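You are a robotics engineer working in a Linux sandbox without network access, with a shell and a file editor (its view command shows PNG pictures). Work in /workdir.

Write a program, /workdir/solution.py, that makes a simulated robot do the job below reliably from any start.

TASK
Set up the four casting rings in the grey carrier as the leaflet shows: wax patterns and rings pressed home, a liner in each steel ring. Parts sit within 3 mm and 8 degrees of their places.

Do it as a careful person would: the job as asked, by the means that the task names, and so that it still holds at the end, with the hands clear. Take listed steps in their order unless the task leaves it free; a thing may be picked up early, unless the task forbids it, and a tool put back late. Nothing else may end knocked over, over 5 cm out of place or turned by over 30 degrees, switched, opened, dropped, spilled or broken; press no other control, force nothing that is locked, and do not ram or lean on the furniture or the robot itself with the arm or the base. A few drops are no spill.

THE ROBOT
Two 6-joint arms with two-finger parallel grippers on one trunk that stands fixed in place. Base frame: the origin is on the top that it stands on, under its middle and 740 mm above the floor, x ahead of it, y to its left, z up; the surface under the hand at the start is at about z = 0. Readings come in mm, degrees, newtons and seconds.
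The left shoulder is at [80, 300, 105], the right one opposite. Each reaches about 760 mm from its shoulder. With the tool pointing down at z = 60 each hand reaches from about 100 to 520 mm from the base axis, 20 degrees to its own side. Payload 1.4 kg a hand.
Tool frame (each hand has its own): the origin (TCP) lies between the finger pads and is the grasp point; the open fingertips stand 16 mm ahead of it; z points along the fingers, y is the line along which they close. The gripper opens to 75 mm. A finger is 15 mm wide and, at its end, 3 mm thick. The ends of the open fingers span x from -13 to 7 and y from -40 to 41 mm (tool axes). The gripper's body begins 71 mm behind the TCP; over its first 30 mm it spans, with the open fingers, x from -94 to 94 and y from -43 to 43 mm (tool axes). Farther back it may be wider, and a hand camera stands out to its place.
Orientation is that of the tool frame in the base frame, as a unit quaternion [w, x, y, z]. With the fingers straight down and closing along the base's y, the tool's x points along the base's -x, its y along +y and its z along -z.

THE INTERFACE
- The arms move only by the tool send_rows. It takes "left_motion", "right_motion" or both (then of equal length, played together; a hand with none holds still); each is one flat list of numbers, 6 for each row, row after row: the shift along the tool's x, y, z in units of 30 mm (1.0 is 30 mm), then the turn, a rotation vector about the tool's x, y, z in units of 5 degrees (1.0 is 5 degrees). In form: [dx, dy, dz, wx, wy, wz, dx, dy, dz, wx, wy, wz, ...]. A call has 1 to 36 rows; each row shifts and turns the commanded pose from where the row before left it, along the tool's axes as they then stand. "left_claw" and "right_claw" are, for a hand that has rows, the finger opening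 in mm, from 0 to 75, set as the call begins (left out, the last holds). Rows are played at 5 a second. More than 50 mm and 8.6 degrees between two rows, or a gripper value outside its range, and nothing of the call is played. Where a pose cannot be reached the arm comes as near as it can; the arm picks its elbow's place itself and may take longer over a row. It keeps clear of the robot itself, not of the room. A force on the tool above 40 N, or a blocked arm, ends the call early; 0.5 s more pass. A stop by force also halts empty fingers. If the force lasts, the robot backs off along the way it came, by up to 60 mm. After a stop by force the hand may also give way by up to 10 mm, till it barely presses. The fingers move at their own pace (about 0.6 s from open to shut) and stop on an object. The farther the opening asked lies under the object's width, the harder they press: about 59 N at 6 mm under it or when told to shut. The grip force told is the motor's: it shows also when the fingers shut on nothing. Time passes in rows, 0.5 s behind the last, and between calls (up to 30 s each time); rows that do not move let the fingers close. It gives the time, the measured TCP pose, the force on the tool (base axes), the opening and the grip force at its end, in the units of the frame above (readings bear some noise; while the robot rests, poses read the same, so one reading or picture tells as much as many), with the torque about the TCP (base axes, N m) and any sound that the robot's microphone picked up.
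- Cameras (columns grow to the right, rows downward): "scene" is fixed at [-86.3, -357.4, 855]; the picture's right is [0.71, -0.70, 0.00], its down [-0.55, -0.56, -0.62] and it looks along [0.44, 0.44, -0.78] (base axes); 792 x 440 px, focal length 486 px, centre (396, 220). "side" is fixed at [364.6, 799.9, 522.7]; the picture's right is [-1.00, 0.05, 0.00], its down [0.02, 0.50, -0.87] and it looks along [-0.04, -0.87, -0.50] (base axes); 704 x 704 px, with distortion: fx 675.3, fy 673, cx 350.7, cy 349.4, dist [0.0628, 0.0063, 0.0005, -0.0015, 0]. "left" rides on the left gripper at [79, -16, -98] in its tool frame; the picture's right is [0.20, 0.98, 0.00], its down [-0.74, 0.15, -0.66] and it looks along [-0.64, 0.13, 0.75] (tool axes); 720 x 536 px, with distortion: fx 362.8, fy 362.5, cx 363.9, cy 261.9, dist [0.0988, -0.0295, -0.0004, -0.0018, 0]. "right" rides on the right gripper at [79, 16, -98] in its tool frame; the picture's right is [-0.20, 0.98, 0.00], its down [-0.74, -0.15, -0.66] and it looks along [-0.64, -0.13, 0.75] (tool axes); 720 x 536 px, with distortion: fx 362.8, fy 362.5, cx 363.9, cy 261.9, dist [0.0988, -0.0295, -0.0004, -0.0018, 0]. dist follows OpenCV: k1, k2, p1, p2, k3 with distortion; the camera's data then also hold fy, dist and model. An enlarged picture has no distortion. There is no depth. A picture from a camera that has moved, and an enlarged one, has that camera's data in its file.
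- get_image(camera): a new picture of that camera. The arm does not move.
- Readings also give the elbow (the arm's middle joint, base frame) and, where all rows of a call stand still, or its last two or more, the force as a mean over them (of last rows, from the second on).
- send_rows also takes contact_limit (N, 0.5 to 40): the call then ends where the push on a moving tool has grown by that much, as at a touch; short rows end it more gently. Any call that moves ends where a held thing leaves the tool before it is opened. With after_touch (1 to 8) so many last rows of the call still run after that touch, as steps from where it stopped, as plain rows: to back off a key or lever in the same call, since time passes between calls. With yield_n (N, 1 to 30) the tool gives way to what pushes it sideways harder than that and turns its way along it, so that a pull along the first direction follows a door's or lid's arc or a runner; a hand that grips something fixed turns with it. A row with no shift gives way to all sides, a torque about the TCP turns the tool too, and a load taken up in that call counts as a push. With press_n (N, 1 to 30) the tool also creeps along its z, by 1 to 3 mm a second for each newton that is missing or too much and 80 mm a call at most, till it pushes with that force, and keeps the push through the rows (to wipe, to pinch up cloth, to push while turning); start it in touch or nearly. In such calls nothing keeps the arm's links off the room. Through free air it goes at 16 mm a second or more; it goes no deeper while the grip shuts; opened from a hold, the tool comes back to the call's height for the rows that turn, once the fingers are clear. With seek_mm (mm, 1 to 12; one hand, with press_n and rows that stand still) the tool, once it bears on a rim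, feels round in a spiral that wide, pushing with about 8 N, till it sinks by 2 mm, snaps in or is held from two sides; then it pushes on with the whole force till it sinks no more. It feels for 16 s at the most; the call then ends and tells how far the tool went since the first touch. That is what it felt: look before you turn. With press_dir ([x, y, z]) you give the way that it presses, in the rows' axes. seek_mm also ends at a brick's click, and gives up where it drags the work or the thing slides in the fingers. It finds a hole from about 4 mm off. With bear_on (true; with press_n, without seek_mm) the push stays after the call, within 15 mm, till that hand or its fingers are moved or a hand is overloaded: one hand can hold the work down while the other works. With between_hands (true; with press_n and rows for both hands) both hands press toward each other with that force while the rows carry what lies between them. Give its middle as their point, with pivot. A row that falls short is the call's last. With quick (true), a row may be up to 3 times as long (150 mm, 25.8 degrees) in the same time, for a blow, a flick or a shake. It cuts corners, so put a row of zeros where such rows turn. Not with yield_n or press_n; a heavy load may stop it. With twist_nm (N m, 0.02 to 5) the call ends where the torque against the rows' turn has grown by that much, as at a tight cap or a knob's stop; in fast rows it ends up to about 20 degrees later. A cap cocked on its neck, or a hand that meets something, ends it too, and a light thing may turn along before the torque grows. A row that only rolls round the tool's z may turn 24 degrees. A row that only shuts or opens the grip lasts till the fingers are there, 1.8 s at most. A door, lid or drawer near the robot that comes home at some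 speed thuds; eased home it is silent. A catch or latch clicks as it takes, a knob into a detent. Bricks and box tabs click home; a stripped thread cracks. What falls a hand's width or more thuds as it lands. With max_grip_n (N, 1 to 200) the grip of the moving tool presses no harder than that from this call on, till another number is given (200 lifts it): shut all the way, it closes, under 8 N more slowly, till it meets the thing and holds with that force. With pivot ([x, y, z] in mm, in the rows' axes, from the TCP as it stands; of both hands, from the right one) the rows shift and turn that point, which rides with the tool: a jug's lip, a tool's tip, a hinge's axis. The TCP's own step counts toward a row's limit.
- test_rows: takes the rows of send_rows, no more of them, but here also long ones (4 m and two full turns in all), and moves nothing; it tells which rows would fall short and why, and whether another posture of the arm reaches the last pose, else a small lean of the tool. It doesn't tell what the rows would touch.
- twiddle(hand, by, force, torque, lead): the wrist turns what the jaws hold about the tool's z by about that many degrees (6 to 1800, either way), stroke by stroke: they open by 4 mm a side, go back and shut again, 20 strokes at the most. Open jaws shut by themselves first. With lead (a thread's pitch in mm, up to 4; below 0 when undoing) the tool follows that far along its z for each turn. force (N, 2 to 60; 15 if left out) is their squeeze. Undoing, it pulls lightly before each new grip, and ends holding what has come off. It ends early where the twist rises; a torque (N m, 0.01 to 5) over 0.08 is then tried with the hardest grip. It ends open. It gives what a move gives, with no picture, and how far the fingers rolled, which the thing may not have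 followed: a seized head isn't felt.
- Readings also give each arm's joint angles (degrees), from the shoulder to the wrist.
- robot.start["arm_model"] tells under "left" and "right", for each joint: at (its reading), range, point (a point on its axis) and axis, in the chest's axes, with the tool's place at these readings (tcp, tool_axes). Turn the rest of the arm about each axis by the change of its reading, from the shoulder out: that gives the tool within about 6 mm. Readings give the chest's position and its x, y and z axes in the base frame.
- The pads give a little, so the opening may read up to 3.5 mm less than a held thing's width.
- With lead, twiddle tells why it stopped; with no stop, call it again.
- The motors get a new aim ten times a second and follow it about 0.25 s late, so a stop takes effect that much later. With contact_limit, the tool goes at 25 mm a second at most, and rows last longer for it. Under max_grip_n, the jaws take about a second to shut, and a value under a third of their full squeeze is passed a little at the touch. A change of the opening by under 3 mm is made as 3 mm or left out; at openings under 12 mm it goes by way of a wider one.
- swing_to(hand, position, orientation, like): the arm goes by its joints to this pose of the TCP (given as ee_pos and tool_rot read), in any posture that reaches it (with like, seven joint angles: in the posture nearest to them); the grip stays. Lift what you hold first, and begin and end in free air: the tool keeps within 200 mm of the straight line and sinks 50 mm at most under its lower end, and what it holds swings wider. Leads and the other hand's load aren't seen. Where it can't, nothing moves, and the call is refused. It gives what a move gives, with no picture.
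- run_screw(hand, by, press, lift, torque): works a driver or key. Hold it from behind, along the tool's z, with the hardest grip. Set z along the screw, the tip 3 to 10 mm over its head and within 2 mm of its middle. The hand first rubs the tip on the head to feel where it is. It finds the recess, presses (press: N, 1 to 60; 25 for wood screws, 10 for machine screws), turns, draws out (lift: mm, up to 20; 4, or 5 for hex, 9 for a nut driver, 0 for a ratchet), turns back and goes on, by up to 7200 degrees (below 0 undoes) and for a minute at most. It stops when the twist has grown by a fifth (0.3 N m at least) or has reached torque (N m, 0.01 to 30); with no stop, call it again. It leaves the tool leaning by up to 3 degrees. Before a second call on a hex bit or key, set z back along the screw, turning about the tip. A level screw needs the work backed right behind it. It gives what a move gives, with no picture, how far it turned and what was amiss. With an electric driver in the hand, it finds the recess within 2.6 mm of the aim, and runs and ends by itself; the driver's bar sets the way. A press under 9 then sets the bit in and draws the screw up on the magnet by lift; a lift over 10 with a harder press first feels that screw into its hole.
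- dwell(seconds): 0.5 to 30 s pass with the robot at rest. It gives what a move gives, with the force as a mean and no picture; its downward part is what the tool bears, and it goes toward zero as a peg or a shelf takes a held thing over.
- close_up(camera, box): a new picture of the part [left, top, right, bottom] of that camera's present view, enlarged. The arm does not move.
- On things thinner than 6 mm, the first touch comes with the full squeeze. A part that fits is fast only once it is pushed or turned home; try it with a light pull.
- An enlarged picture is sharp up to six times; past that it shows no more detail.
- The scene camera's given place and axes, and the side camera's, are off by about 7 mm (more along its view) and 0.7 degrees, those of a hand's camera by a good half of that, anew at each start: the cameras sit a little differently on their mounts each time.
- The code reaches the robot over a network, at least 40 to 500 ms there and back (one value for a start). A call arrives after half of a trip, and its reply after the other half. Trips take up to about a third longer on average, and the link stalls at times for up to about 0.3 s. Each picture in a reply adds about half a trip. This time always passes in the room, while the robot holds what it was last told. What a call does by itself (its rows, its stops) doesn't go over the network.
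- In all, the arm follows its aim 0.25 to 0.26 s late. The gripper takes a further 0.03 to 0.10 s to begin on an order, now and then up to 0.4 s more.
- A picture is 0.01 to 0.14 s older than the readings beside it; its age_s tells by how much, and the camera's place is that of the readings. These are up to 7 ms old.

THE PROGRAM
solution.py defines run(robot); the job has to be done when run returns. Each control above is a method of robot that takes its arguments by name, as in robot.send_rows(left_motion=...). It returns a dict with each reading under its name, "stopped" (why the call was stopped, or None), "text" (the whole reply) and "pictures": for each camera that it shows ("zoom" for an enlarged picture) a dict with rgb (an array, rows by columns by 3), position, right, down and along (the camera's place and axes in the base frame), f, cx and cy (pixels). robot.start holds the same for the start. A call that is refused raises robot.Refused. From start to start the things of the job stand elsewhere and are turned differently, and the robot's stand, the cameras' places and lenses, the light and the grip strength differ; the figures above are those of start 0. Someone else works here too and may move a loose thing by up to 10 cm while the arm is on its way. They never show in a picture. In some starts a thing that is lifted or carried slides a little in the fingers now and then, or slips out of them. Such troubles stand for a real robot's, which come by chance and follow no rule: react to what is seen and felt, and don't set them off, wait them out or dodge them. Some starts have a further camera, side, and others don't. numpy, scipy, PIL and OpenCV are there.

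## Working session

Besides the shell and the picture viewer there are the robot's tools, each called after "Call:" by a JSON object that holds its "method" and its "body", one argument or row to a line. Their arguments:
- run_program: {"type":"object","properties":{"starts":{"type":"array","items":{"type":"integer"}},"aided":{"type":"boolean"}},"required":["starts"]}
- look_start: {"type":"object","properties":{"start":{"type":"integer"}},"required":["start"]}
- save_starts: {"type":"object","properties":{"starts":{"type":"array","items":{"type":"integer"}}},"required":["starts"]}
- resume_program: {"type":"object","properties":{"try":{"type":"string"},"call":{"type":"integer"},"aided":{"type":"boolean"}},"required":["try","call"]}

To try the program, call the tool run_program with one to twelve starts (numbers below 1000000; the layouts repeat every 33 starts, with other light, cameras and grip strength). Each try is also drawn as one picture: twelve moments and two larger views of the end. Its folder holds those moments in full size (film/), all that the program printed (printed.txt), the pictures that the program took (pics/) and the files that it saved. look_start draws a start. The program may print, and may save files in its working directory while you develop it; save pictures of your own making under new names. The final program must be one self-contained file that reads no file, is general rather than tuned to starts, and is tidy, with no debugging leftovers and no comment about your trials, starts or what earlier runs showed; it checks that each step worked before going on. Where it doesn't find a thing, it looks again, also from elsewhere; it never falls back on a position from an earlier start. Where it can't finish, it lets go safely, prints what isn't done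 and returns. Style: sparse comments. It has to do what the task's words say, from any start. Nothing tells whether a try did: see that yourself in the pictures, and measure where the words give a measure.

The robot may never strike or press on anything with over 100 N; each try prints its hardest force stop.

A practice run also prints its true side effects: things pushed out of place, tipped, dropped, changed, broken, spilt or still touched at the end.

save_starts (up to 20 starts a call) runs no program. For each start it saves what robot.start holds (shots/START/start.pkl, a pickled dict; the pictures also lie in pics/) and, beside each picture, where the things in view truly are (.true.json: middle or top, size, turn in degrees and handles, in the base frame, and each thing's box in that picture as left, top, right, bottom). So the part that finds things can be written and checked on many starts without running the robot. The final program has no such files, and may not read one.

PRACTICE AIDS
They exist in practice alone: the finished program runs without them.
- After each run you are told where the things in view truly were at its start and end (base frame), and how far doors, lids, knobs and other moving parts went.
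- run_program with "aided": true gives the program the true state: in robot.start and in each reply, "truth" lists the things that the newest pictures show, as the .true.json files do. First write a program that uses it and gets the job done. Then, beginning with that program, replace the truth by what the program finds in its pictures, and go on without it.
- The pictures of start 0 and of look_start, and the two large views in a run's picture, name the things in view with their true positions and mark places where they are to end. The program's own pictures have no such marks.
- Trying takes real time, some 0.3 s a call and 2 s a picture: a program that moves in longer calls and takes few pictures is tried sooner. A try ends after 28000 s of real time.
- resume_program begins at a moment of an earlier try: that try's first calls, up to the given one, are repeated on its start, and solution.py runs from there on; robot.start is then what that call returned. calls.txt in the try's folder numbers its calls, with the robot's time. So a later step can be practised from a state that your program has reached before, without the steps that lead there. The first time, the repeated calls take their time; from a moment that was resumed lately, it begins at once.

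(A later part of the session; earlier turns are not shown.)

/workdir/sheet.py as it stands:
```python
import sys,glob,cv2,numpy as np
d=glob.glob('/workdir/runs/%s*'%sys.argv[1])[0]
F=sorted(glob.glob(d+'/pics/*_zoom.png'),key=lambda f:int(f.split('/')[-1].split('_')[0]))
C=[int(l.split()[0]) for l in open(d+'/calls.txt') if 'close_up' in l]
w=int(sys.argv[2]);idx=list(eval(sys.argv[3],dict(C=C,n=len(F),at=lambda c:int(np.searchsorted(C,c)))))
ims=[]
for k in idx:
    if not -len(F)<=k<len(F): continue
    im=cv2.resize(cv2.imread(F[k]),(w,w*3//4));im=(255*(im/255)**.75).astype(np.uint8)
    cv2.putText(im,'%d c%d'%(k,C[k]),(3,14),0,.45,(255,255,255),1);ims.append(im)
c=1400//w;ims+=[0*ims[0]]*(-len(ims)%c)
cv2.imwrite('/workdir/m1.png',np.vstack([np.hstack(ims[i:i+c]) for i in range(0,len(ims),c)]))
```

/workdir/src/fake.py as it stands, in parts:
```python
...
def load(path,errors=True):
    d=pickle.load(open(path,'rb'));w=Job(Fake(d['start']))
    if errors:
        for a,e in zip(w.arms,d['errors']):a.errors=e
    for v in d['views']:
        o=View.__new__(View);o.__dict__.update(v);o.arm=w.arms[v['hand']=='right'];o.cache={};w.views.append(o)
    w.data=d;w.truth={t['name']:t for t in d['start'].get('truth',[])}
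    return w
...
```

View /workdir/m2.png

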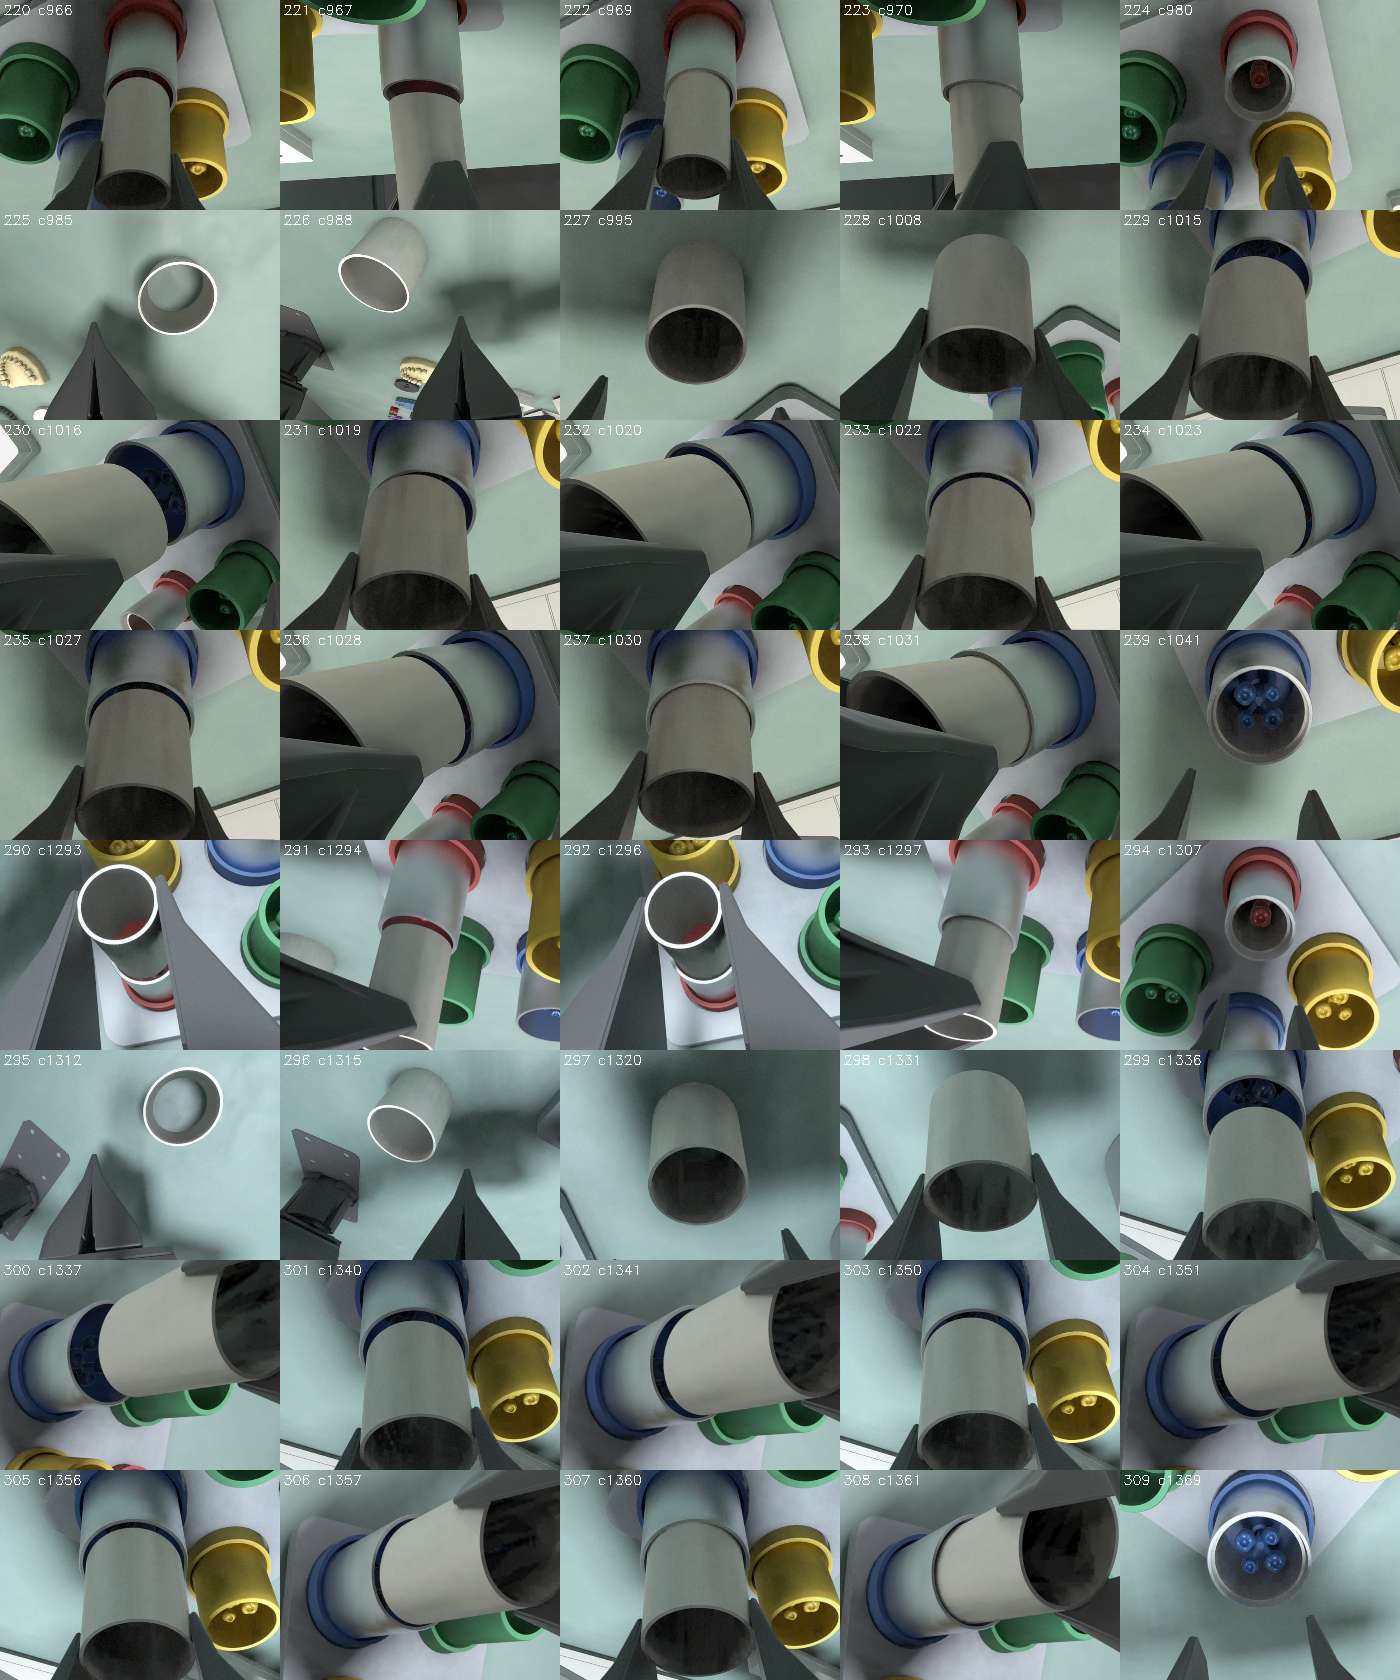

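Call:
{"method": "run_program", "body": {
  "starts": [5032,5033,5036,5037,5040,5043,5045,5046]
}}

```text
start 5032: the program ran to its end; ended at 2722 s after 1429 calls; force stops 0; side effects: none; picture: runs/048_start5032/film.png
truly, at the start (base frame, mm): ring carrier middle [299.0, 210.0, 7.0], turned -90.0 degrees; red sprue base middle [173.0, 362.0, 11.0], turned 110.0 degrees; small ring liner middle [320.0, 81.0, 25.0], turned 96.0 degrees; green sprue base middle [108.0, 476.0, 11.0], turned 89.0 degrees; yellow sprue base middle [418.0, 546.0, 11.0], turned -123.0 degrees; blue sprue base middle [159.0, 74.0, 11.0], turned 82.0 degrees; large ring liner middle [375.0, -68.0, 25.0], turned -38.0 degrees; red wax pattern middle [534.0, 492.0, 4.0], turned -81.0 degrees; small steel ring middle [306.0, -70.0, 17.0], turned 175.0 degrees; green wax pattern middle [315.0, 410.0, 4.0], turned 135.0 degrees; green silicone ring middle [432.0, 168.0, 20.0], turned -50.0 degrees; yellow wax pattern middle [178.0, 199.0, 6.0], turned -77.0 degrees; yellow silicone ring middle [162.0, -57.0, 27.0], turned 20.0 degrees; blue wax pattern middle [250.0, 437.0, 7.0], turned -68.0 degrees; large steel ring middle [430.0, 57.0, 27.0], turned -74.0 degrees; incisal pin middle [439.0, -237.0, 49.0], turned -90.0 degrees
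truly, at the end (base frame, mm): ring carrier middle [297.0, 209.0, 7.0], turned -89.0 degrees; red sprue base middle [260.0, 246.0, 19.0], turned -28.0 degrees; small ring liner middle [259.0, 246.0, 39.0], turned 131.0 degrees; green sprue base middle [262.0, 171.0, 19.0], turned -22.0 degrees; yellow sprue base middle [330.0, 248.0, 19.0], turned 34.0 degrees; blue sprue base middle [332.0, 173.0, 19.0], turned -20.0 degrees; large ring liner middle [332.0, 173.0, 39.0], turned -24.0 degrees; red wax pattern middle [260.0, 246.0, 38.0], turned -120.0 degrees; small steel ring middle [260.0, 246.0, 41.0], turned -120.0 degrees; green wax pattern middle [262.0, 172.0, 38.0], turned 94.0 degrees; green silicone ring middle [262.0, 171.0, 41.0], turned 100.0 degrees; yellow wax pattern middle [331.0, 246.0, 38.0], turned -42.0 degrees; yellow silicone ring middle [330.0, 248.0, 41.0], turned 162.0 degrees; blue wax pattern middle [332.0, 173.0, 38.0], turned 98.0 degrees; large steel ring middle [332.0, 173.0, 41.0], turned -135.0 degrees; articulator frame middle [307.0, -375.0, 11.0], turned -90.0 degrees

start 5033: the program ran to its end; ended at 2177 s after 1365 calls; force stops 0; side effects: none; picture: runs/048_start5033/film.png
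truly, at the start (base frame, mm): ring carrier middle [286.0, 63.0, 7.0], turned -77.0 degrees; red sprue base middle [187.0, 284.0, 11.0], turned 19.0 degrees; small ring liner middle [460.0, 20.0, 25.0], turned 163.0 degrees; green sprue base middle [231.0, 202.0, 11.0], turned -137.0 degrees; yellow sprue base middle [285.0, 361.0, 11.0], turned 130.0 degrees; blue sprue base middle [105.0, 164.0, 11.0], turned 45.0 degrees; large ring liner middle [462.0, -164.0, 25.0], turned -49.0 degrees; red wax pattern middle [316.0, 265.0, 4.0], turned 103.0 degrees; small steel ring middle [132.0, -1.0, 17.0], turned -81.0 degrees; green wax pattern middle [487.0, 86.0, 4.0], turned -133.0 degrees; green silicone ring middle [100.0, -134.0, 20.0], turned -32.0 degrees; yellow wax pattern middle [382.0, 441.0, 6.0], turned -148.0 degrees; yellow silicone ring middle [348.0, -172.0, 27.0], turned -69.0 degrees; blue wax pattern middle [527.0, 347.0, 7.0], turned 160.0 degrees; large steel ring middle [267.0, -98.0, 27.0], turned -61.0 degrees; red post middle [442.0, -290.0, 53.0], turned -90.0 degrees
truly, at the end (base frame, mm): ring carrier middle [286.0, 63.0, 7.0], turned -77.0 degrees; red sprue base middle [243.0, 91.0, 19.0], turned -140.0 degrees; small ring liner middle [243.0, 92.0, 39.0], turned -120.0 degrees; green sprue base middle [259.0, 19.0, 19.0], turned 28.0 degrees; yellow sprue base middle [310.0, 106.0, 19.0], turned -127.0 degrees; blue sprue base middle [327.0, 34.0, 19.0], turned -55.0 degrees; large ring liner middle [326.0, 35.0, 39.0], turned 98.0 degrees; red wax pattern middle [243.0, 91.0, 38.0], turned 62.0 degrees; small steel ring middle [243.0, 91.0, 41.0], turned 120.0 degrees; green wax pattern middle [259.0, 19.0, 38.0], turned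 -35.0 degrees; green silicone ring middle [259.0, 19.0, 41.0], turned 172.0 degrees; yellow wax pattern middle [309.0, 105.0, 38.0], turned -100.0 degrees; yellow silicone ring middle [310.0, 106.0, 41.0], turned -21.0 degrees; blue wax pattern middle [327.0, 34.0, 38.0], turned -3.0 degrees; large steel ring middle [327.0, 34.0, 41.0], turned -89.0 degrees; black mounting plate middle [249.0, -350.0, 6.0], turned -90.0 degrees

start 5036: the program ran to its end; ended at 1918 s after 1166 calls; force stops 0; side effects: none; picture: runs/048_start5036/film.png
truly, at the start (base frame, mm): ring carrier middle [300.0, 104.0, 7.0], turned -93.0 degrees; red sprue base middle [326.0, 325.0, 11.0], turned 5.0 degrees; small ring liner middle [245.0, -117.0, 25.0], turned 124.0 degrees; green sprue base middle [441.0, 70.0, 11.0], turned 170.0 degrees; yellow sprue base middle [200.0, 390.0, 11.0], turned 166.0 degrees; blue sprue base middle [107.0, 158.0, 11.0], turned -165.0 degrees; large ring liner middle [135.0, -137.0, 25.0], turned 89.0 degrees; red wax pattern middle [337.0, -51.0, 4.0], turned -135.0 degrees; small steel ring middle [488.0, -150.0, 17.0], turned 65.0 degrees; green wax pattern middle [199.0, 156.0, 4.0], turned -144.0 degrees; green silicone ring middle [239.0, 268.0, 20.0], turned -104.0 degrees; yellow wax pattern middle [436.0, 146.0, 6.0], turned -107.0 degrees; yellow silicone ring middle [431.0, -54.0, 27.0], turned 103.0 degrees; blue wax pattern middle [312.0, 224.0, 7.0], turned 163.0 degrees; large steel ring middle [113.0, 39.0, 27.0], turned -33.0 degrees; incisal pin middle [439.0, -337.0, 49.0], turned -90.0 degrees
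truly, at the end (base frame, mm): ring carrier middle [300.0, 104.0, 7.0], turned -93.0 degrees; red sprue base middle [265.0, 142.0, 19.0], turned -115.0 degrees; small ring liner middle [265.0, 142.0, 39.0], turned -164.0 degrees; green sprue base middle [261.0, 69.0, 19.0], turned -67.0 degrees; yellow sprue base middle [334.0, 139.0, 19.0], turned -9.0 degrees; blue sprue base middle [331.0, 65.0, 19.0], turned -175.0 degrees; large ring liner middle [331.0, 65.0, 39.0], turned 174.0 degrees; red wax pattern middle [265.0, 142.0, 38.0], turned -157.0 degrees; small steel ring middle [265.0, 142.0, 41.0], turned -148.0 degrees; green wax pattern middle [260.0, 68.0, 38.0], turned -138.0 degrees; green silicone ring middle [261.0, 69.0, 41.0], turned 115.0 degrees; yellow wax pattern middle [336.0, 139.0, 38.0], turned 18.0 degrees; yellow silicone ring middle [334.0, 139.0, 41.0], turned -9.0 degrees; blue wax pattern middle [331.0, 65.0, 38.0], turned -16.0 degrees; large steel ring middle [331.0, 65.0, 41.0], turned 139.0 degrees; articulator frame middle [307.0, -475.0, 11.0], turned -90.0 degrees

start 5037: the program ran to its end; ended at 2323 s after 1397 calls; force stops 2, the hardest at 40 N; side effects: ar post green tipped; ar post green was pushed out of place; ar rack was pushed out of place; picture: runs/048_start5037/film.png
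truly, at the start (base frame, mm): ring carrier middle [303.0, 67.0, 7.0], turned -174.0 degrees; red sprue base middle [67.0, 110.0, 11.0], turned -146.0 degrees; small ring liner middle [176.0, 50.0, 25.0], turned 167.0 degrees; green sprue base middle [369.0, 315.0, 11.0], turned 11.0 degrees; yellow sprue base middle [186.0, 292.0, 11.0], turned 145.0 degrees; blue sprue base middle [326.0, 222.0, 11.0], turned -82.0 degrees; large ring liner middle [426.0, -253.0, 25.0], turned -117.0 degrees; red wax pattern middle [247.0, -108.0, 4.0], turned 113.0 degrees; small steel ring middle [345.0, -98.0, 17.0], turned -70.0 degrees; green wax pattern middle [559.0, 308.0, 4.0], turned 14.0 degrees; green silicone ring middle [441.0, -151.0, 20.0], turned 148.0 degrees; yellow wax pattern middle [202.0, 148.0, 6.0], turned -39.0 degrees; yellow silicone ring middle [28.0, -94.0, 27.0], turned -13.0 degrees; blue wax pattern middle [465.0, 282.0, 7.0], turned -145.0 degrees; large steel ring middle [247.0, -210.0, 27.0], turned -35.0 degrees; green post middle [442.0, -338.0, 53.0], turned -90.0 degrees
truly, at the end (base frame, mm): ring carrier middle [303.0, 67.0, 7.0], turned -174.0 degrees; red sprue base middle [336.0, 108.0, 19.0], turned -46.0 degrees; small ring liner middle [336.0, 108.0, 39.0], turned -170.0 degrees; green sprue base middle [262.0, 100.0, 19.0], turned -122.0 degrees; yellow sprue base middle [342.0, 37.0, 19.0], turned -42.0 degrees; blue sprue base middle [270.0, 31.0, 19.0], turned -180.0 degrees; large ring liner middle [269.0, 30.0, 39.0], turned -161.0 degrees; small steel ring middle [336.0, 108.0, 41.0], turned 89.0 degrees; green wax pattern middle [262.0, 100.0, 38.0], turned -14.0 degrees; green silicone ring middle [262.0, 100.0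, 41.0], turned 120.0 degrees; yellow wax pattern middle [343.0, 35.0, 38.0], turned -37.0 degrees; yellow silicone ring middle [342.0, 37.0, 41.0], turned -64.0 degrees; blue wax pattern middle [270.0, 31.0, 38.0], turned 56.0 degrees; large steel ring middle [270.0, 31.0, 41.0], turned -69.0 degrees; black mounting plate middle [249.0, -450.0, 6.0], turned -90.0 degrees; yellow lower model middle [253.0, -350.0, 12.0], turned -90.0 degrees

start 5040: the program ran to its end; ended at 2710 s after 1644 calls; force stops 0; side effects: none; picture: runs/048_start5040/film.png
truly, at the start (base frame, mm): ring carrier middle [302.0, 219.0, 7.0], turned -94.0 degrees; red sprue base middle [354.0, 360.0, 11.0], turned 28.0 degrees; small ring liner middle [101.0, -39.0, 25.0], turned 66.0 degrees; green sprue base middle [354.0, 526.0, 11.0], turned 153.0 degrees; yellow sprue base middle [88.0, 472.0, 11.0], turned 85.0 degrees; blue sprue base middle [188.0, 389.0, 11.0], turned -80.0 degrees; large ring liner middle [430.0, 110.0, 25.0], turned -76.0 degrees; red wax pattern middle [164.0, 263.0, 4.0], turned -71.0 degrees; small steel ring middle [423.0, -21.0, 17.0], turned -22.0 degrees; green wax pattern middle [533.0, 517.0, 4.0], turned 2.0 degrees; green silicone ring middle [430.0, 257.0, 20.0], turned 123.0 degrees; yellow wax pattern middle [257.0, 116.0, 6.0], turned 79.0 degrees; yellow silicone ring middle [307.0, -15.0, 27.0], turned 158.0 degrees; blue wax pattern middle [245.0, 501.0, 7.0], turned 107.0 degrees; large steel ring middle [119.0, 99.0, 27.0], turned 137.0 degrees; incisal pin middle [439.0, -237.0, 49.0], turned -90.0 degrees
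truly, at the end (base frame, mm): ring carrier middle [303.0, 219.0, 7.0], turned -94.0 degrees; red sprue base middle [269.0, 258.0, 19.0], turned -113.0 degrees; small ring liner middle [269.0, 258.0, 39.0], turned -80.0 degrees; green sprue base middle [264.0, 185.0, 19.0], turned 134.0 degrees; yellow sprue base middle [340.0, 253.0, 19.0], turned 19.0 degrees; blue sprue base middle [334.0, 180.0, 19.0], turned -102.0 degrees; large ring liner middle [333.0, 180.0, 39.0], turned -55.0 degrees; small steel ring middle [269.0, 258.0, 41.0], turned -98.0 degrees; green wax pattern middle [263.0, 184.0, 38.0], turned -124.0 degrees; green silicone ring middle [264.0, 185.0, 41.0], turned -130.0 degrees; yellow wax pattern middle [342.0, 253.0, 38.0], turned 11.0 degrees; yellow silicone ring middle [340.0, 253.0, 41.0], turned -111.0 degrees; blue wax pattern middle [334.0, 180.0, 38.0], turned 18.0 degrees; large steel ring middle [334.0, 180.0, 41.0], turned 105.0 degrees; articulator frame middle [307.0, -375.0, 11.0], turned -90.0 degrees; purple bite record middle [250.0, -610.0, 4.0], turned -90.0 degrees

start 5043: the program ran to its end; ended at 2230 s after 1306 calls; force stops 0; side effects: none; picture: runs/048_start5043/film.png
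truly, at the start (base frame, mm): ring carrier middle [217.0, 5.0, 7.0], turned -93.0 degrees; red sprue base middle [290.0, 279.0, 11.0], turned -131.0 degrees; small ring liner middle [468.0, -234.0, 25.0], turned 62.0 degrees; green sprue base middle [172.0, 181.0, 11.0], turned -100.0 degrees; yellow sprue base middle [401.0, 327.0, 11.0], turned -15.0 degrees; blue sprue base middle [328.0, 171.0, 11.0], turned -94.0 degrees; large ring liner middle [80.0, -149.0, 25.0], turned 171.0 degrees; red wax pattern middle [437.0, -43.0, 4.0], turned 119.0 degrees; small steel ring middle [246.0, -126.0, 17.0], turned -30.0 degrees; green wax pattern middle [462.0, 159.0, 4.0], turned 95.0 degrees; green silicone ring middle [376.0, -52.0, 20.0], turned 11.0 degrees; yellow wax pattern middle [386.0, 21.0, 6.0], turned 17.0 degrees; yellow silicone ring middle [330.0, -277.0, 27.0], turned -151.0 degrees; blue wax pattern middle [424.0, -98.0, 7.0], turned 99.0 degrees; large steel ring middle [327.0, -183.0, 27.0], turned 103.0 degrees; green post middle [442.0, -338.0, 53.0], turned -90.0 degrees
truly, at the end (base frame, mm): ring carrier middle [217.0, 5.0, 7.0], turned -93.0 degrees; red sprue base middle [183.0, 44.0, 19.0], turned 147.0 degrees; small ring liner middle [184.0, 44.0, 39.0], turned 133.0 degrees; green sprue base middle [178.0, -30.0, 19.0], turned 114.0 degrees; yellow sprue base middle [252.0, 40.0, 19.0], turned -103.0 degrees; blue sprue base middle [249.0, -34.0, 19.0], turned 96.0 degrees; large ring liner middle [248.0, -35.0, 39.0], turned 59.0 degrees; red wax pattern middle [183.0, 44.0, 38.0], turned 162.0 degrees; small steel ring middle [183.0, 44.0, 41.0], turned 61.0 degrees; green wax pattern middle [178.0, -30.0, 38.0], turned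 180.0 degrees; green silicone ring middle [178.0, -30.0, 41.0], turned -57.0 degrees; yellow wax pattern middle [251.0, 41.0, 38.0], turned -168.0 degrees; yellow silicone ring middle [252.0, 40.0, 41.0], turned 86.0 degrees; blue wax pattern middle [249.0, -34.0, 38.0], turned 93.0 degrees; large steel ring middle [249.0, -34.0, 41.0], turned 49.0 degrees; black mounting plate middle [249.0, -450.0, 6.0], turned -90.0 degrees

start 5045: the program ran to its end; ended at 2580 s after 1500 calls; force stops 0; side effects: none; picture: runs/048_start5045/film.png
truly, at the start (base frame, mm): ring carrier middle [249.0, 10.0, 7.0], turned -90.0 degrees; red sprue base middle [271.0, 196.0, 11.0], turned -27.0 degrees; small ring liner middle [100.0, 61.0, 25.0], turned -46.0 degrees; green sprue base middle [423.0, 312.0, 11.0], turned -175.0 degrees; yellow sprue base middle [261.0, 286.0, 11.0], turned -135.0 degrees; blue sprue base middle [111.0, 163.0, 11.0], turned -135.0 degrees; large ring liner middle [470.0, -288.0, 25.0], turned -142.0 degrees; red wax pattern middle [420.0, -47.0, 4.0], turned 109.0 degrees; small steel ring middle [155.0, -273.0, 17.0], turned -84.0 degrees; green wax pattern middle [411.0, 40.0, 4.0], turned 129.0 degrees; green silicone ring middle [160.0, -133.0, 20.0], turned -53.0 degrees; yellow wax pattern middle [343.0, 30.0, 6.0], turned 164.0 degrees; yellow silicone ring middle [263.0, -230.0, 27.0], turned -159.0 degrees; blue wax pattern middle [269.0, -145.0, 7.0], turned 154.0 degrees; large steel ring middle [389.0, -117.0, 27.0], turned 17.0 degrees; green post middle [392.0, -338.0, 53.0], turned -90.0 degrees
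truly, at the end (base frame, mm): ring carrier middle [249.0, 10.0, 7.0], turned -90.0 degrees; red sprue base middle [213.0, 48.0, 19.0], turned -69.0 degrees; small ring liner middle [213.0, 48.0, 39.0], turned -14.0 degrees; green sprue base middle [214.0, -27.0, 19.0], turned 81.0 degrees; yellow sprue base middle [283.0, 46.0, 19.0], turned -142.0 degrees; blue sprue base middle [282.0, -27.0, 19.0], turned 99.0 degrees; large ring liner middle [282.0, -27.0, 39.0], turned 90.0 degrees; small steel ring middle [213.0, 48.0, 41.0], turned 154.0 degrees; green wax pattern middle [214.0, -26.0, 38.0], turned 27.0 degrees; green silicone ring middle [214.0, -27.0, 41.0], turned -100.0 degrees; yellow wax pattern middle [281.0, 45.0, 38.0], turned -112.0 degrees; yellow silicone ring middle [283.0, 46.0, 41.0], turned -75.0 degrees; blue wax pattern middle [282.0, -27.0, 38.0], turned 97.0 degrees; large steel ring middle [282.0, -27.0, 41.0], turned -157.0 degrees; black mounting plate middle [199.0, -450.0, 6.0], turned -90.0 degrees; green upper model middle [293.0, -445.0, 14.0], turned -90.0 degrees

start 5046: the program ran to its end; ended at 2402 s after 1416 calls; force stops 0; side effects: none; picture: runs/048_start5046/film.png
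truly, at the start (base frame, mm): ring carrier middle [249.0, 260.0, 7.0], turned -90.0 degrees; red sprue base middle [274.0, 478.0, 11.0], turned 179.0 degrees; small ring liner middle [297.0, 122.0, 25.0], turned -114.0 degrees; green sprue base middle [301.0, 387.0, 11.0], turned 139.0 degrees; yellow sprue base middle [-1.0, 484.0, 11.0], turned -2.0 degrees; blue sprue base middle [193.0, 424.0, 11.0], turned -134.0 degrees; large ring liner middle [383.0, -2.0, 25.0], turned 19.0 degrees; red wax pattern middle [378.0, 314.0, 4.0], turned 68.0 degrees; small steel ring middle [379.0, 216.0, 17.0], turned 43.0 degrees; green wax pattern middle [512.0, 463.0, 4.0], turned 179.0 degrees; green silicone ring middle [302.0, 34.0, 20.0], turned 20.0 degrees; yellow wax pattern middle [412.0, 450.0, 6.0], turned -44.0 degrees; yellow silicone ring middle [228.0, 108.0, 27.0], turned -78.0 degrees; blue wax pattern middle [260.0, 580.0, 7.0], turned 79.0 degrees; large steel ring middle [161.0, -12.0, 27.0], turned 140.0 degrees; incisal pin middle [389.0, -187.0, 49.0], turned -90.0 degrees
truly, at the end (base frame, mm): ring carrier middle [249.0, 260.0, 7.0], turned -90.0 degrees; red sprue base middle [212.0, 297.0, 19.0], turned 124.0 degrees; small ring liner middle [212.0, 296.0, 39.0], turned -143.0 degrees; green sprue base middle [212.0, 223.0, 19.0], turned 119.0 degrees; yellow sprue base middle [282.0, 297.0, 19.0], turned 166.0 degrees; blue sprue base middle [282.0, 223.0, 19.0], turned 176.0 degrees; large ring liner middle [282.0, 224.0, 39.0], turned 37.0 degrees; red wax pattern middle [212.0, 297.0, 38.0], turned -109.0 degrees; small steel ring middle [212.0, 297.0, 41.0], turned -109.0 degrees; green wax pattern middle [213.0, 223.0, 38.0],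 turned 16.0 degrees; green silicone ring middle [212.0, 223.0, 41.0], turned 99.0 degrees; yellow wax pattern middle [283.0, 296.0, 38.0], turned -36.0 degrees; yellow silicone ring middle [282.0, 297.0, 41.0], turned 43.0 degrees; blue wax pattern middle [282.0, 223.0, 38.0], turned 68.0 degrees; large steel ring middle [282.0, 223.0, 41.0], turned 173.0 degrees; purple bite record middle [200.0, -560.0, 4.0], turned -90.0 degrees
```

```bash
cd /workdir; for d in runs/048*; do echo "== $d: printed: $(cat $d/printed.txt | head -5)"; grep swing_to $d/calls.txt | awk '$1>2{printf "%s(%s) ", $1,$2} END{print ""}'; done; ls runs/048_start5037/film
```

```text
== runs/048_start5032: printed: 
1064(2060.3) 1065(2061.3) 
== runs/048_start5033: printed: 

== runs/048_start5036: printed: 

== runs/048_start5037: printed: 
290(470.4) 291(471.2) 763(1246.1) 764(1247.0) 1106(1828.4) 1107(1829.2) 
== runs/048_start5040: printed: 
255(457.6) 256(458.5) 454(785.6) 455(786.5) 814(1329.0) 815(1329.9) 
== runs/048_start5043: printed: 

== runs/048_start5045: printed: 
900(1611.4) 901(1612.3) 
== runs/048_start5046: printed: 
247(416.2) 248(417.1) 
00_0s.png
01_62s.png
02_131s.png
03_190s.png
04_343s.png
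05_527s.png
06_808s.png
07_1069s.png
08_1322s.png
09_1546s.png
10_1908s.png
11_2323s.png
```

View /workdir/runs/048_start5037/film.png

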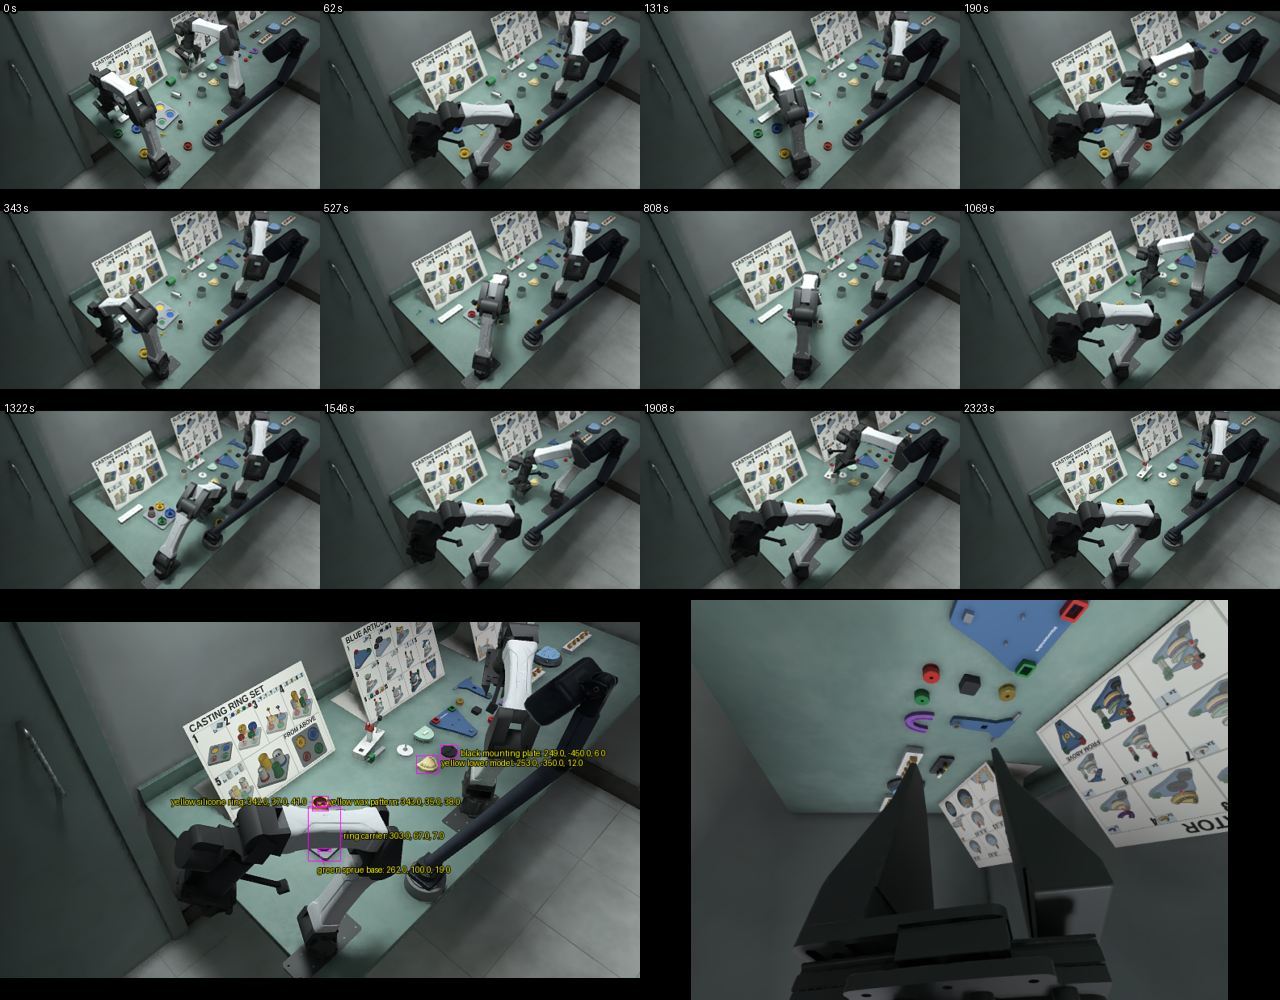

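```bash
cd /workdir && python3 sheet.py 048_start5037 280 "list(range(at(1106)-15,at(1106)+15))" && cp m1.png m2.png; sed -n 1070,1125p runs/048_start5037/calls.txt | tr '\n' ';'
```

```text
1070 1717.7 s send_rows;1071 1719.0 s send_rows;1072 1724.6 s send_rows;1073 1730.2 s send_rows;1074 1730.4 s test_rows;1075 1731.4 s send_rows;1076 1737.1 s send_rows;1077 1737.2 s test_rows;1078 1739.2 s send_rows;1079 1739.4 s test_rows;1080 1742.8 s send_rows;1081 1743.9 s test_rows;1082 1748.7 s send_rows;1083 1748.8 s close_up;1084 1749.1 s test_rows;1085 1752.7 s send_rows;1086 1752.9 s close_up;1087 1754.6 s test_rows;1088 1762.2 s send_rows;1089 1762.3 s close_up;1090 1762.9 s test_rows;1091 1769.8 s send_rows;1092 1770.8 s test_rows;1093 1776.3 s send_rows;1094 1776.4 s close_up;1095 1776.7 s test_rows;1096 1780.5 s send_rows;1097 1780.6 s close_up;1098 1810.8 s test_rows;1099 1815.3 s send_rows;1100 1815.4 s close_up;1101 1816.0 s test_rows;1102 1821.8 s send_rows;1103 1822.8 s test_rows;1104 1826.3 s send_rows;1105 1827.5 s send_rows;1106 1828.4 s swing_to;1107 1829.2 s swing_to;1108 1829.4 s test_rows;1109 1832.8 s send_rows;1110 1833.5 s test_rows;1111 1836.8 s send_rows;1112 1836.9 s close_up;1113 1837.1 s test_rows;1114 1842.4 s send_rows;1115 1842.5 s close_up;1116 1842.7 s test_rows;1117 1845.2 s send_rows;1118 1845.4 s close_up;1119 1845.6 s test_rows;1120 1848.6 s send_rows;1121 1848.8 s close_up;1122 1849.0 s test_rows;1123 1853.4 s send_rows;1124 1853.6 s close_up;1125 1853.8 s test_rows;
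```

View /workdir/m2.png

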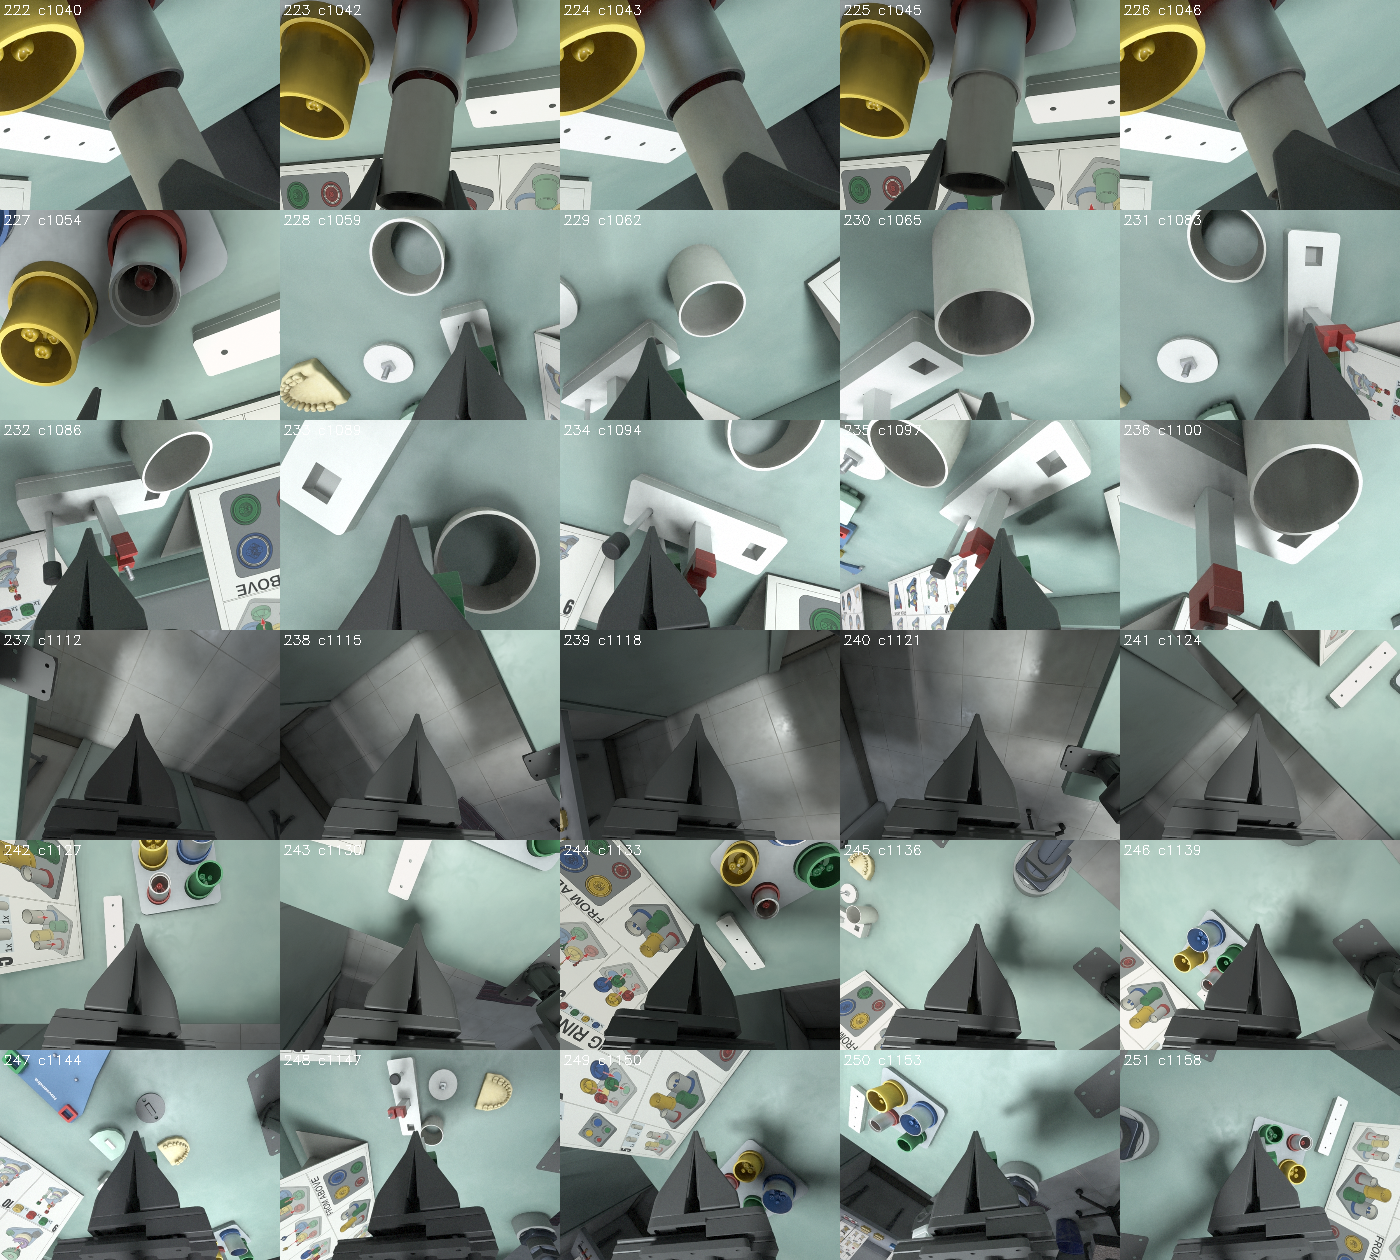

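```bash
cd /workdir && python3 sheet.py 048_start5037 200 "list(range(at(620),at(1000)))[:84]" && cp m1.png m2.png
```

```text
(no output)
```

View /workdir/m2.png

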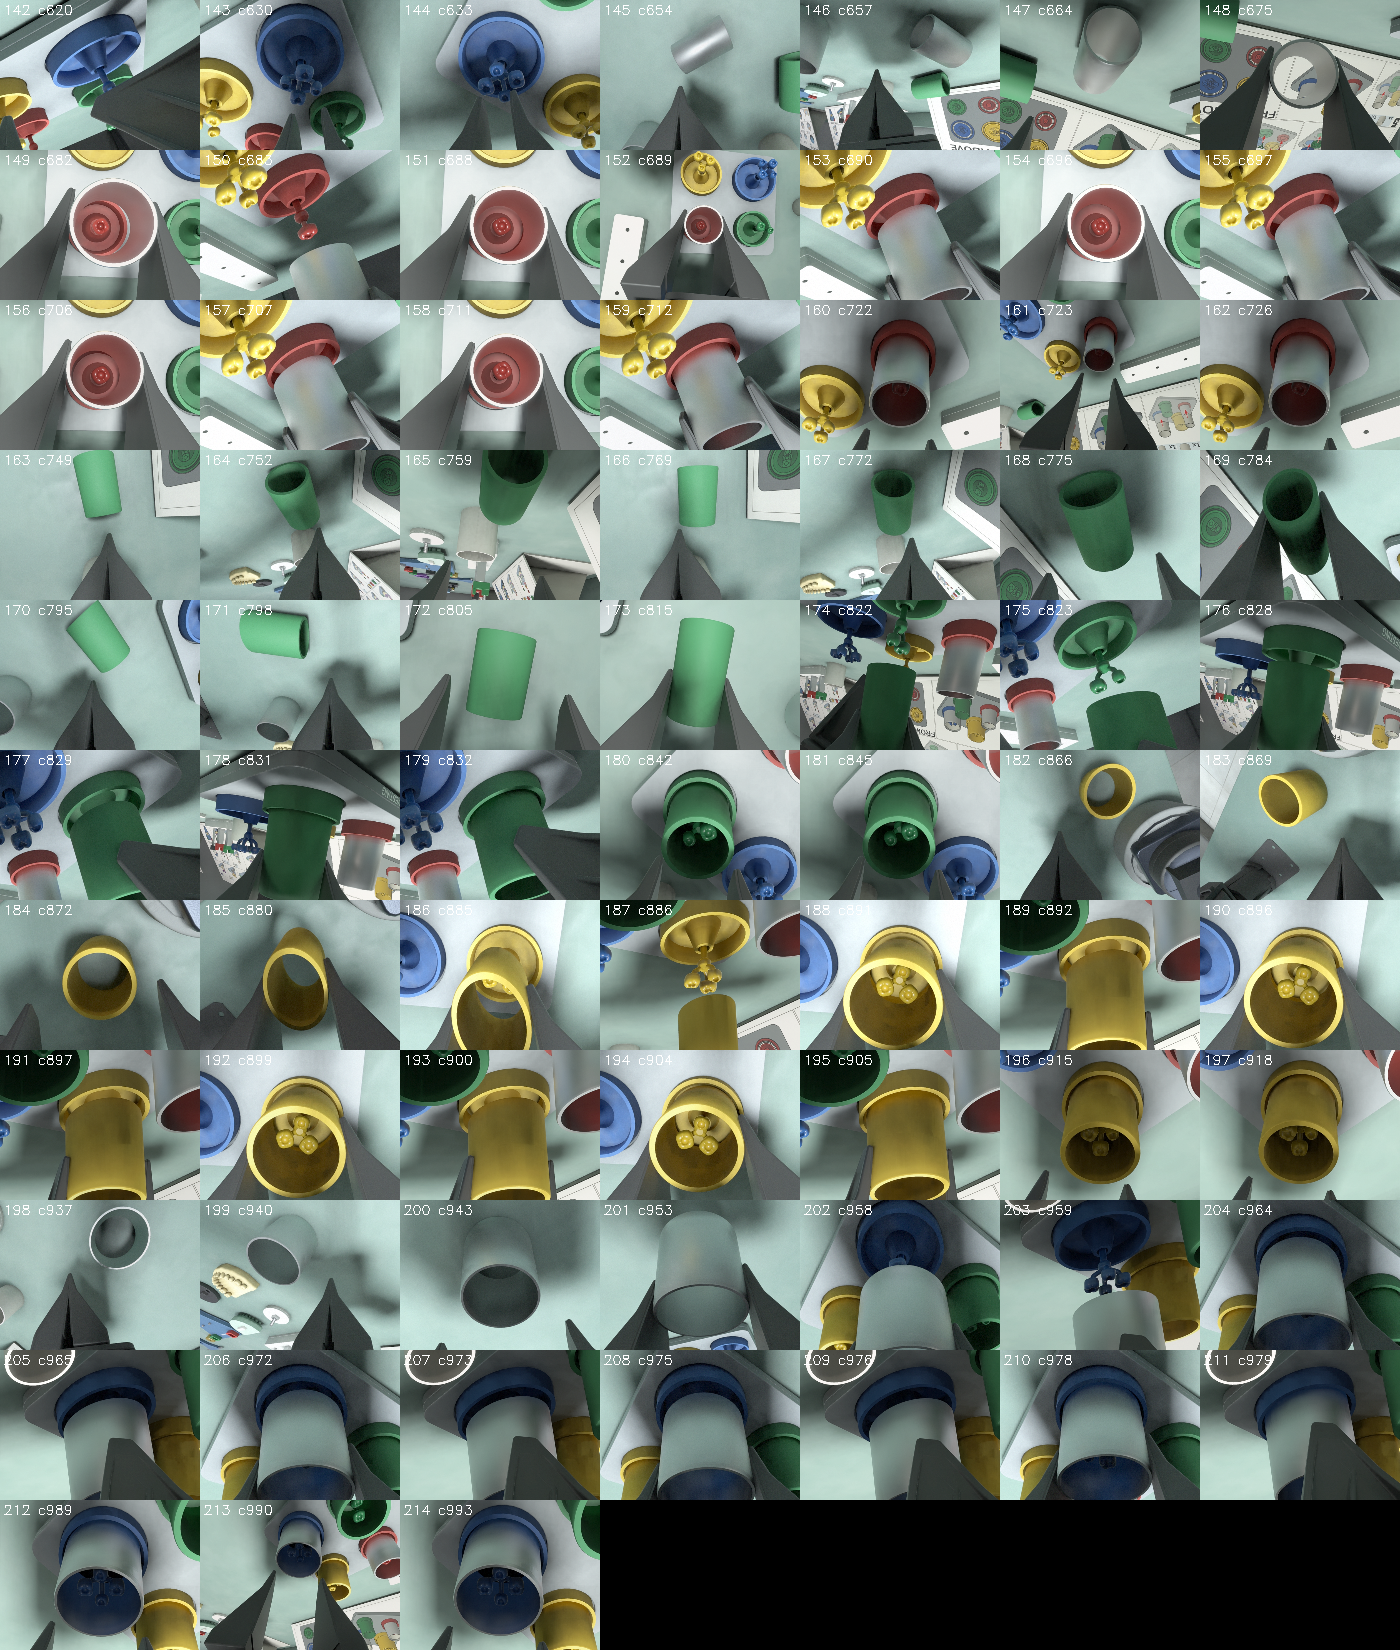

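```bash
cd /workdir && python3 sheet.py 048_start5037 466 "[165,228,229,230,231,232,233,234,235,236,248,250]" && cp m1.png m2.png; sed -n 1054,1083p runs/048_start5037/calls.txt | tr '\n' ';'; python3 - <<'E'
import glob,json
d='/workdir/runs/048_start5037'
F=sorted(glob.glob(d+'/pics/*_zoom.json'),key=lambda f:int(f.split('/')[-1].split('_')[0]))
for k in range(228,237): print(k,json.load(open(F[k])))
E
```

```text
1054 1686.2 s close_up;1055 1687.4 s test_rows;1056 1691.2 s send_rows;1057 1692.3 s test_rows;1058 1698.0 s send_rows;1059 1698.1 s close_up;1060 1698.4 s test_rows;1061 1702.8 s send_rows;1062 1703.0 s close_up;1063 1705.0 s test_rows;1064 1706.9 s send_rows;1065 1707.0 s close_up;1066 1707.6 s test_rows;1067 1709.6 s send_rows;1068 1710.8 s send_rows;1069 1712.1 s send_rows;1070 1717.7 s send_rows;1071 1719.0 s send_rows;1072 1724.6 s send_rows;1073 1730.2 s send_rows;1074 1730.4 s test_rows;1075 1731.4 s send_rows;1076 1737.1 s send_rows;1077 1737.2 s test_rows;1078 1739.2 s send_rows;1079 1739.4 s test_rows;1080 1742.8 s send_rows;1081 1743.9 s test_rows;1082 1748.7 s send_rows;1083 1748.8 s close_up;228 {'position': [457.4, -234.8, 196.1], 'right': [0.9673, -0.2426, 0.074], 'down': [-0.2438, -0.8094, 0.5342], 'along': [-0.0697, -0.5348, -0.8421], 'f': 530.7, 'cx': 499.8, 'cy': 365.8, 'age_s': 0.028}
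229 {'position': [316.5, -228.5, 172.3], 'right': [0.673, 0.7269, 0.1367], 'down': [0.399, -0.5125, 0.7604], 'along': [0.6228, -0.4572, -0.6349], 'f': 600.0, 'cx': 253.7, 'cy': 416.8, 'age_s': 0.037}
230 {'position': [329.2, -182.3, 150.8], 'right': [0.6303, 0.771, 0.0917], 'down': [0.2414, -0.3069, 0.9206], 'along': [0.7379, -0.5581, -0.3796], 'f': 842.5, 'cx': 411.9, 'cy': 593.5, 'age_s': 0.048}
231 {'position': [426.0, -234.8, 207.0], 'right': [0.9553, -0.0538, 0.2909], 'down': [-0.2005, -0.8408, 0.503], 'along': [0.2175, -0.5387, -0.8139], 'f': 537.8, 'cx': 506.6, 'cy': 370.7, 'age_s': 0.022}
232 {'position': [325.1, -324.8, 141.7], 'right': [0.057, 0.9637, 0.2609], 'down': [0.4298, -0.2595, 0.8648], 'along': [0.9012, 0.0629, -0.4289], 'f': 510.2, 'cx': 246.1, 'cy': 352.8, 'age_s': 0.042}
233 {'position': [425.2, -276.4, 221.6], 'right': [-0.8789, -0.4724, -0.0647], 'down': [-0.4725, 0.8444, 0.2524], 'along': [-0.0646, 0.2524, -0.9655], 'f': 1074.6, 'cx': 350.4, 'cy': 403.2, 'age_s': 0.024}
234 {'position': [385.1, -298.6, 181.6], 'right': [-0.1806, 0.9672, -0.1785], 'down': [0.7898, 0.2508, 0.5598], 'along': [0.5862, -0.0399, -0.8091], 'f': 501.3, 'cx': 254.0, 'cy': 346.7, 'age_s': 0.03}
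235 {'position': [376.8, -156.9, 147.7], 'right': [0.6424, 0.7427, -0.1893], 'down': [0.4984, -0.2172, 0.8393], 'along': [0.5822, -0.6335, -0.5097], 'f': 511.1, 'cx': 434.1, 'cy': 353.6, 'age_s': 0.027}
236 {'position': [327.7, -366.0, 144.7], 'right': [-0.8572, 0.4986, 0.1297], 'down': [0.2563, 0.1944, 0.9469], 'along': [0.4468, 0.8447, -0.2945], 'f': 838.0, 'cx': 424.8, 'cy': 589.5, 'age_s': 0.02}
```

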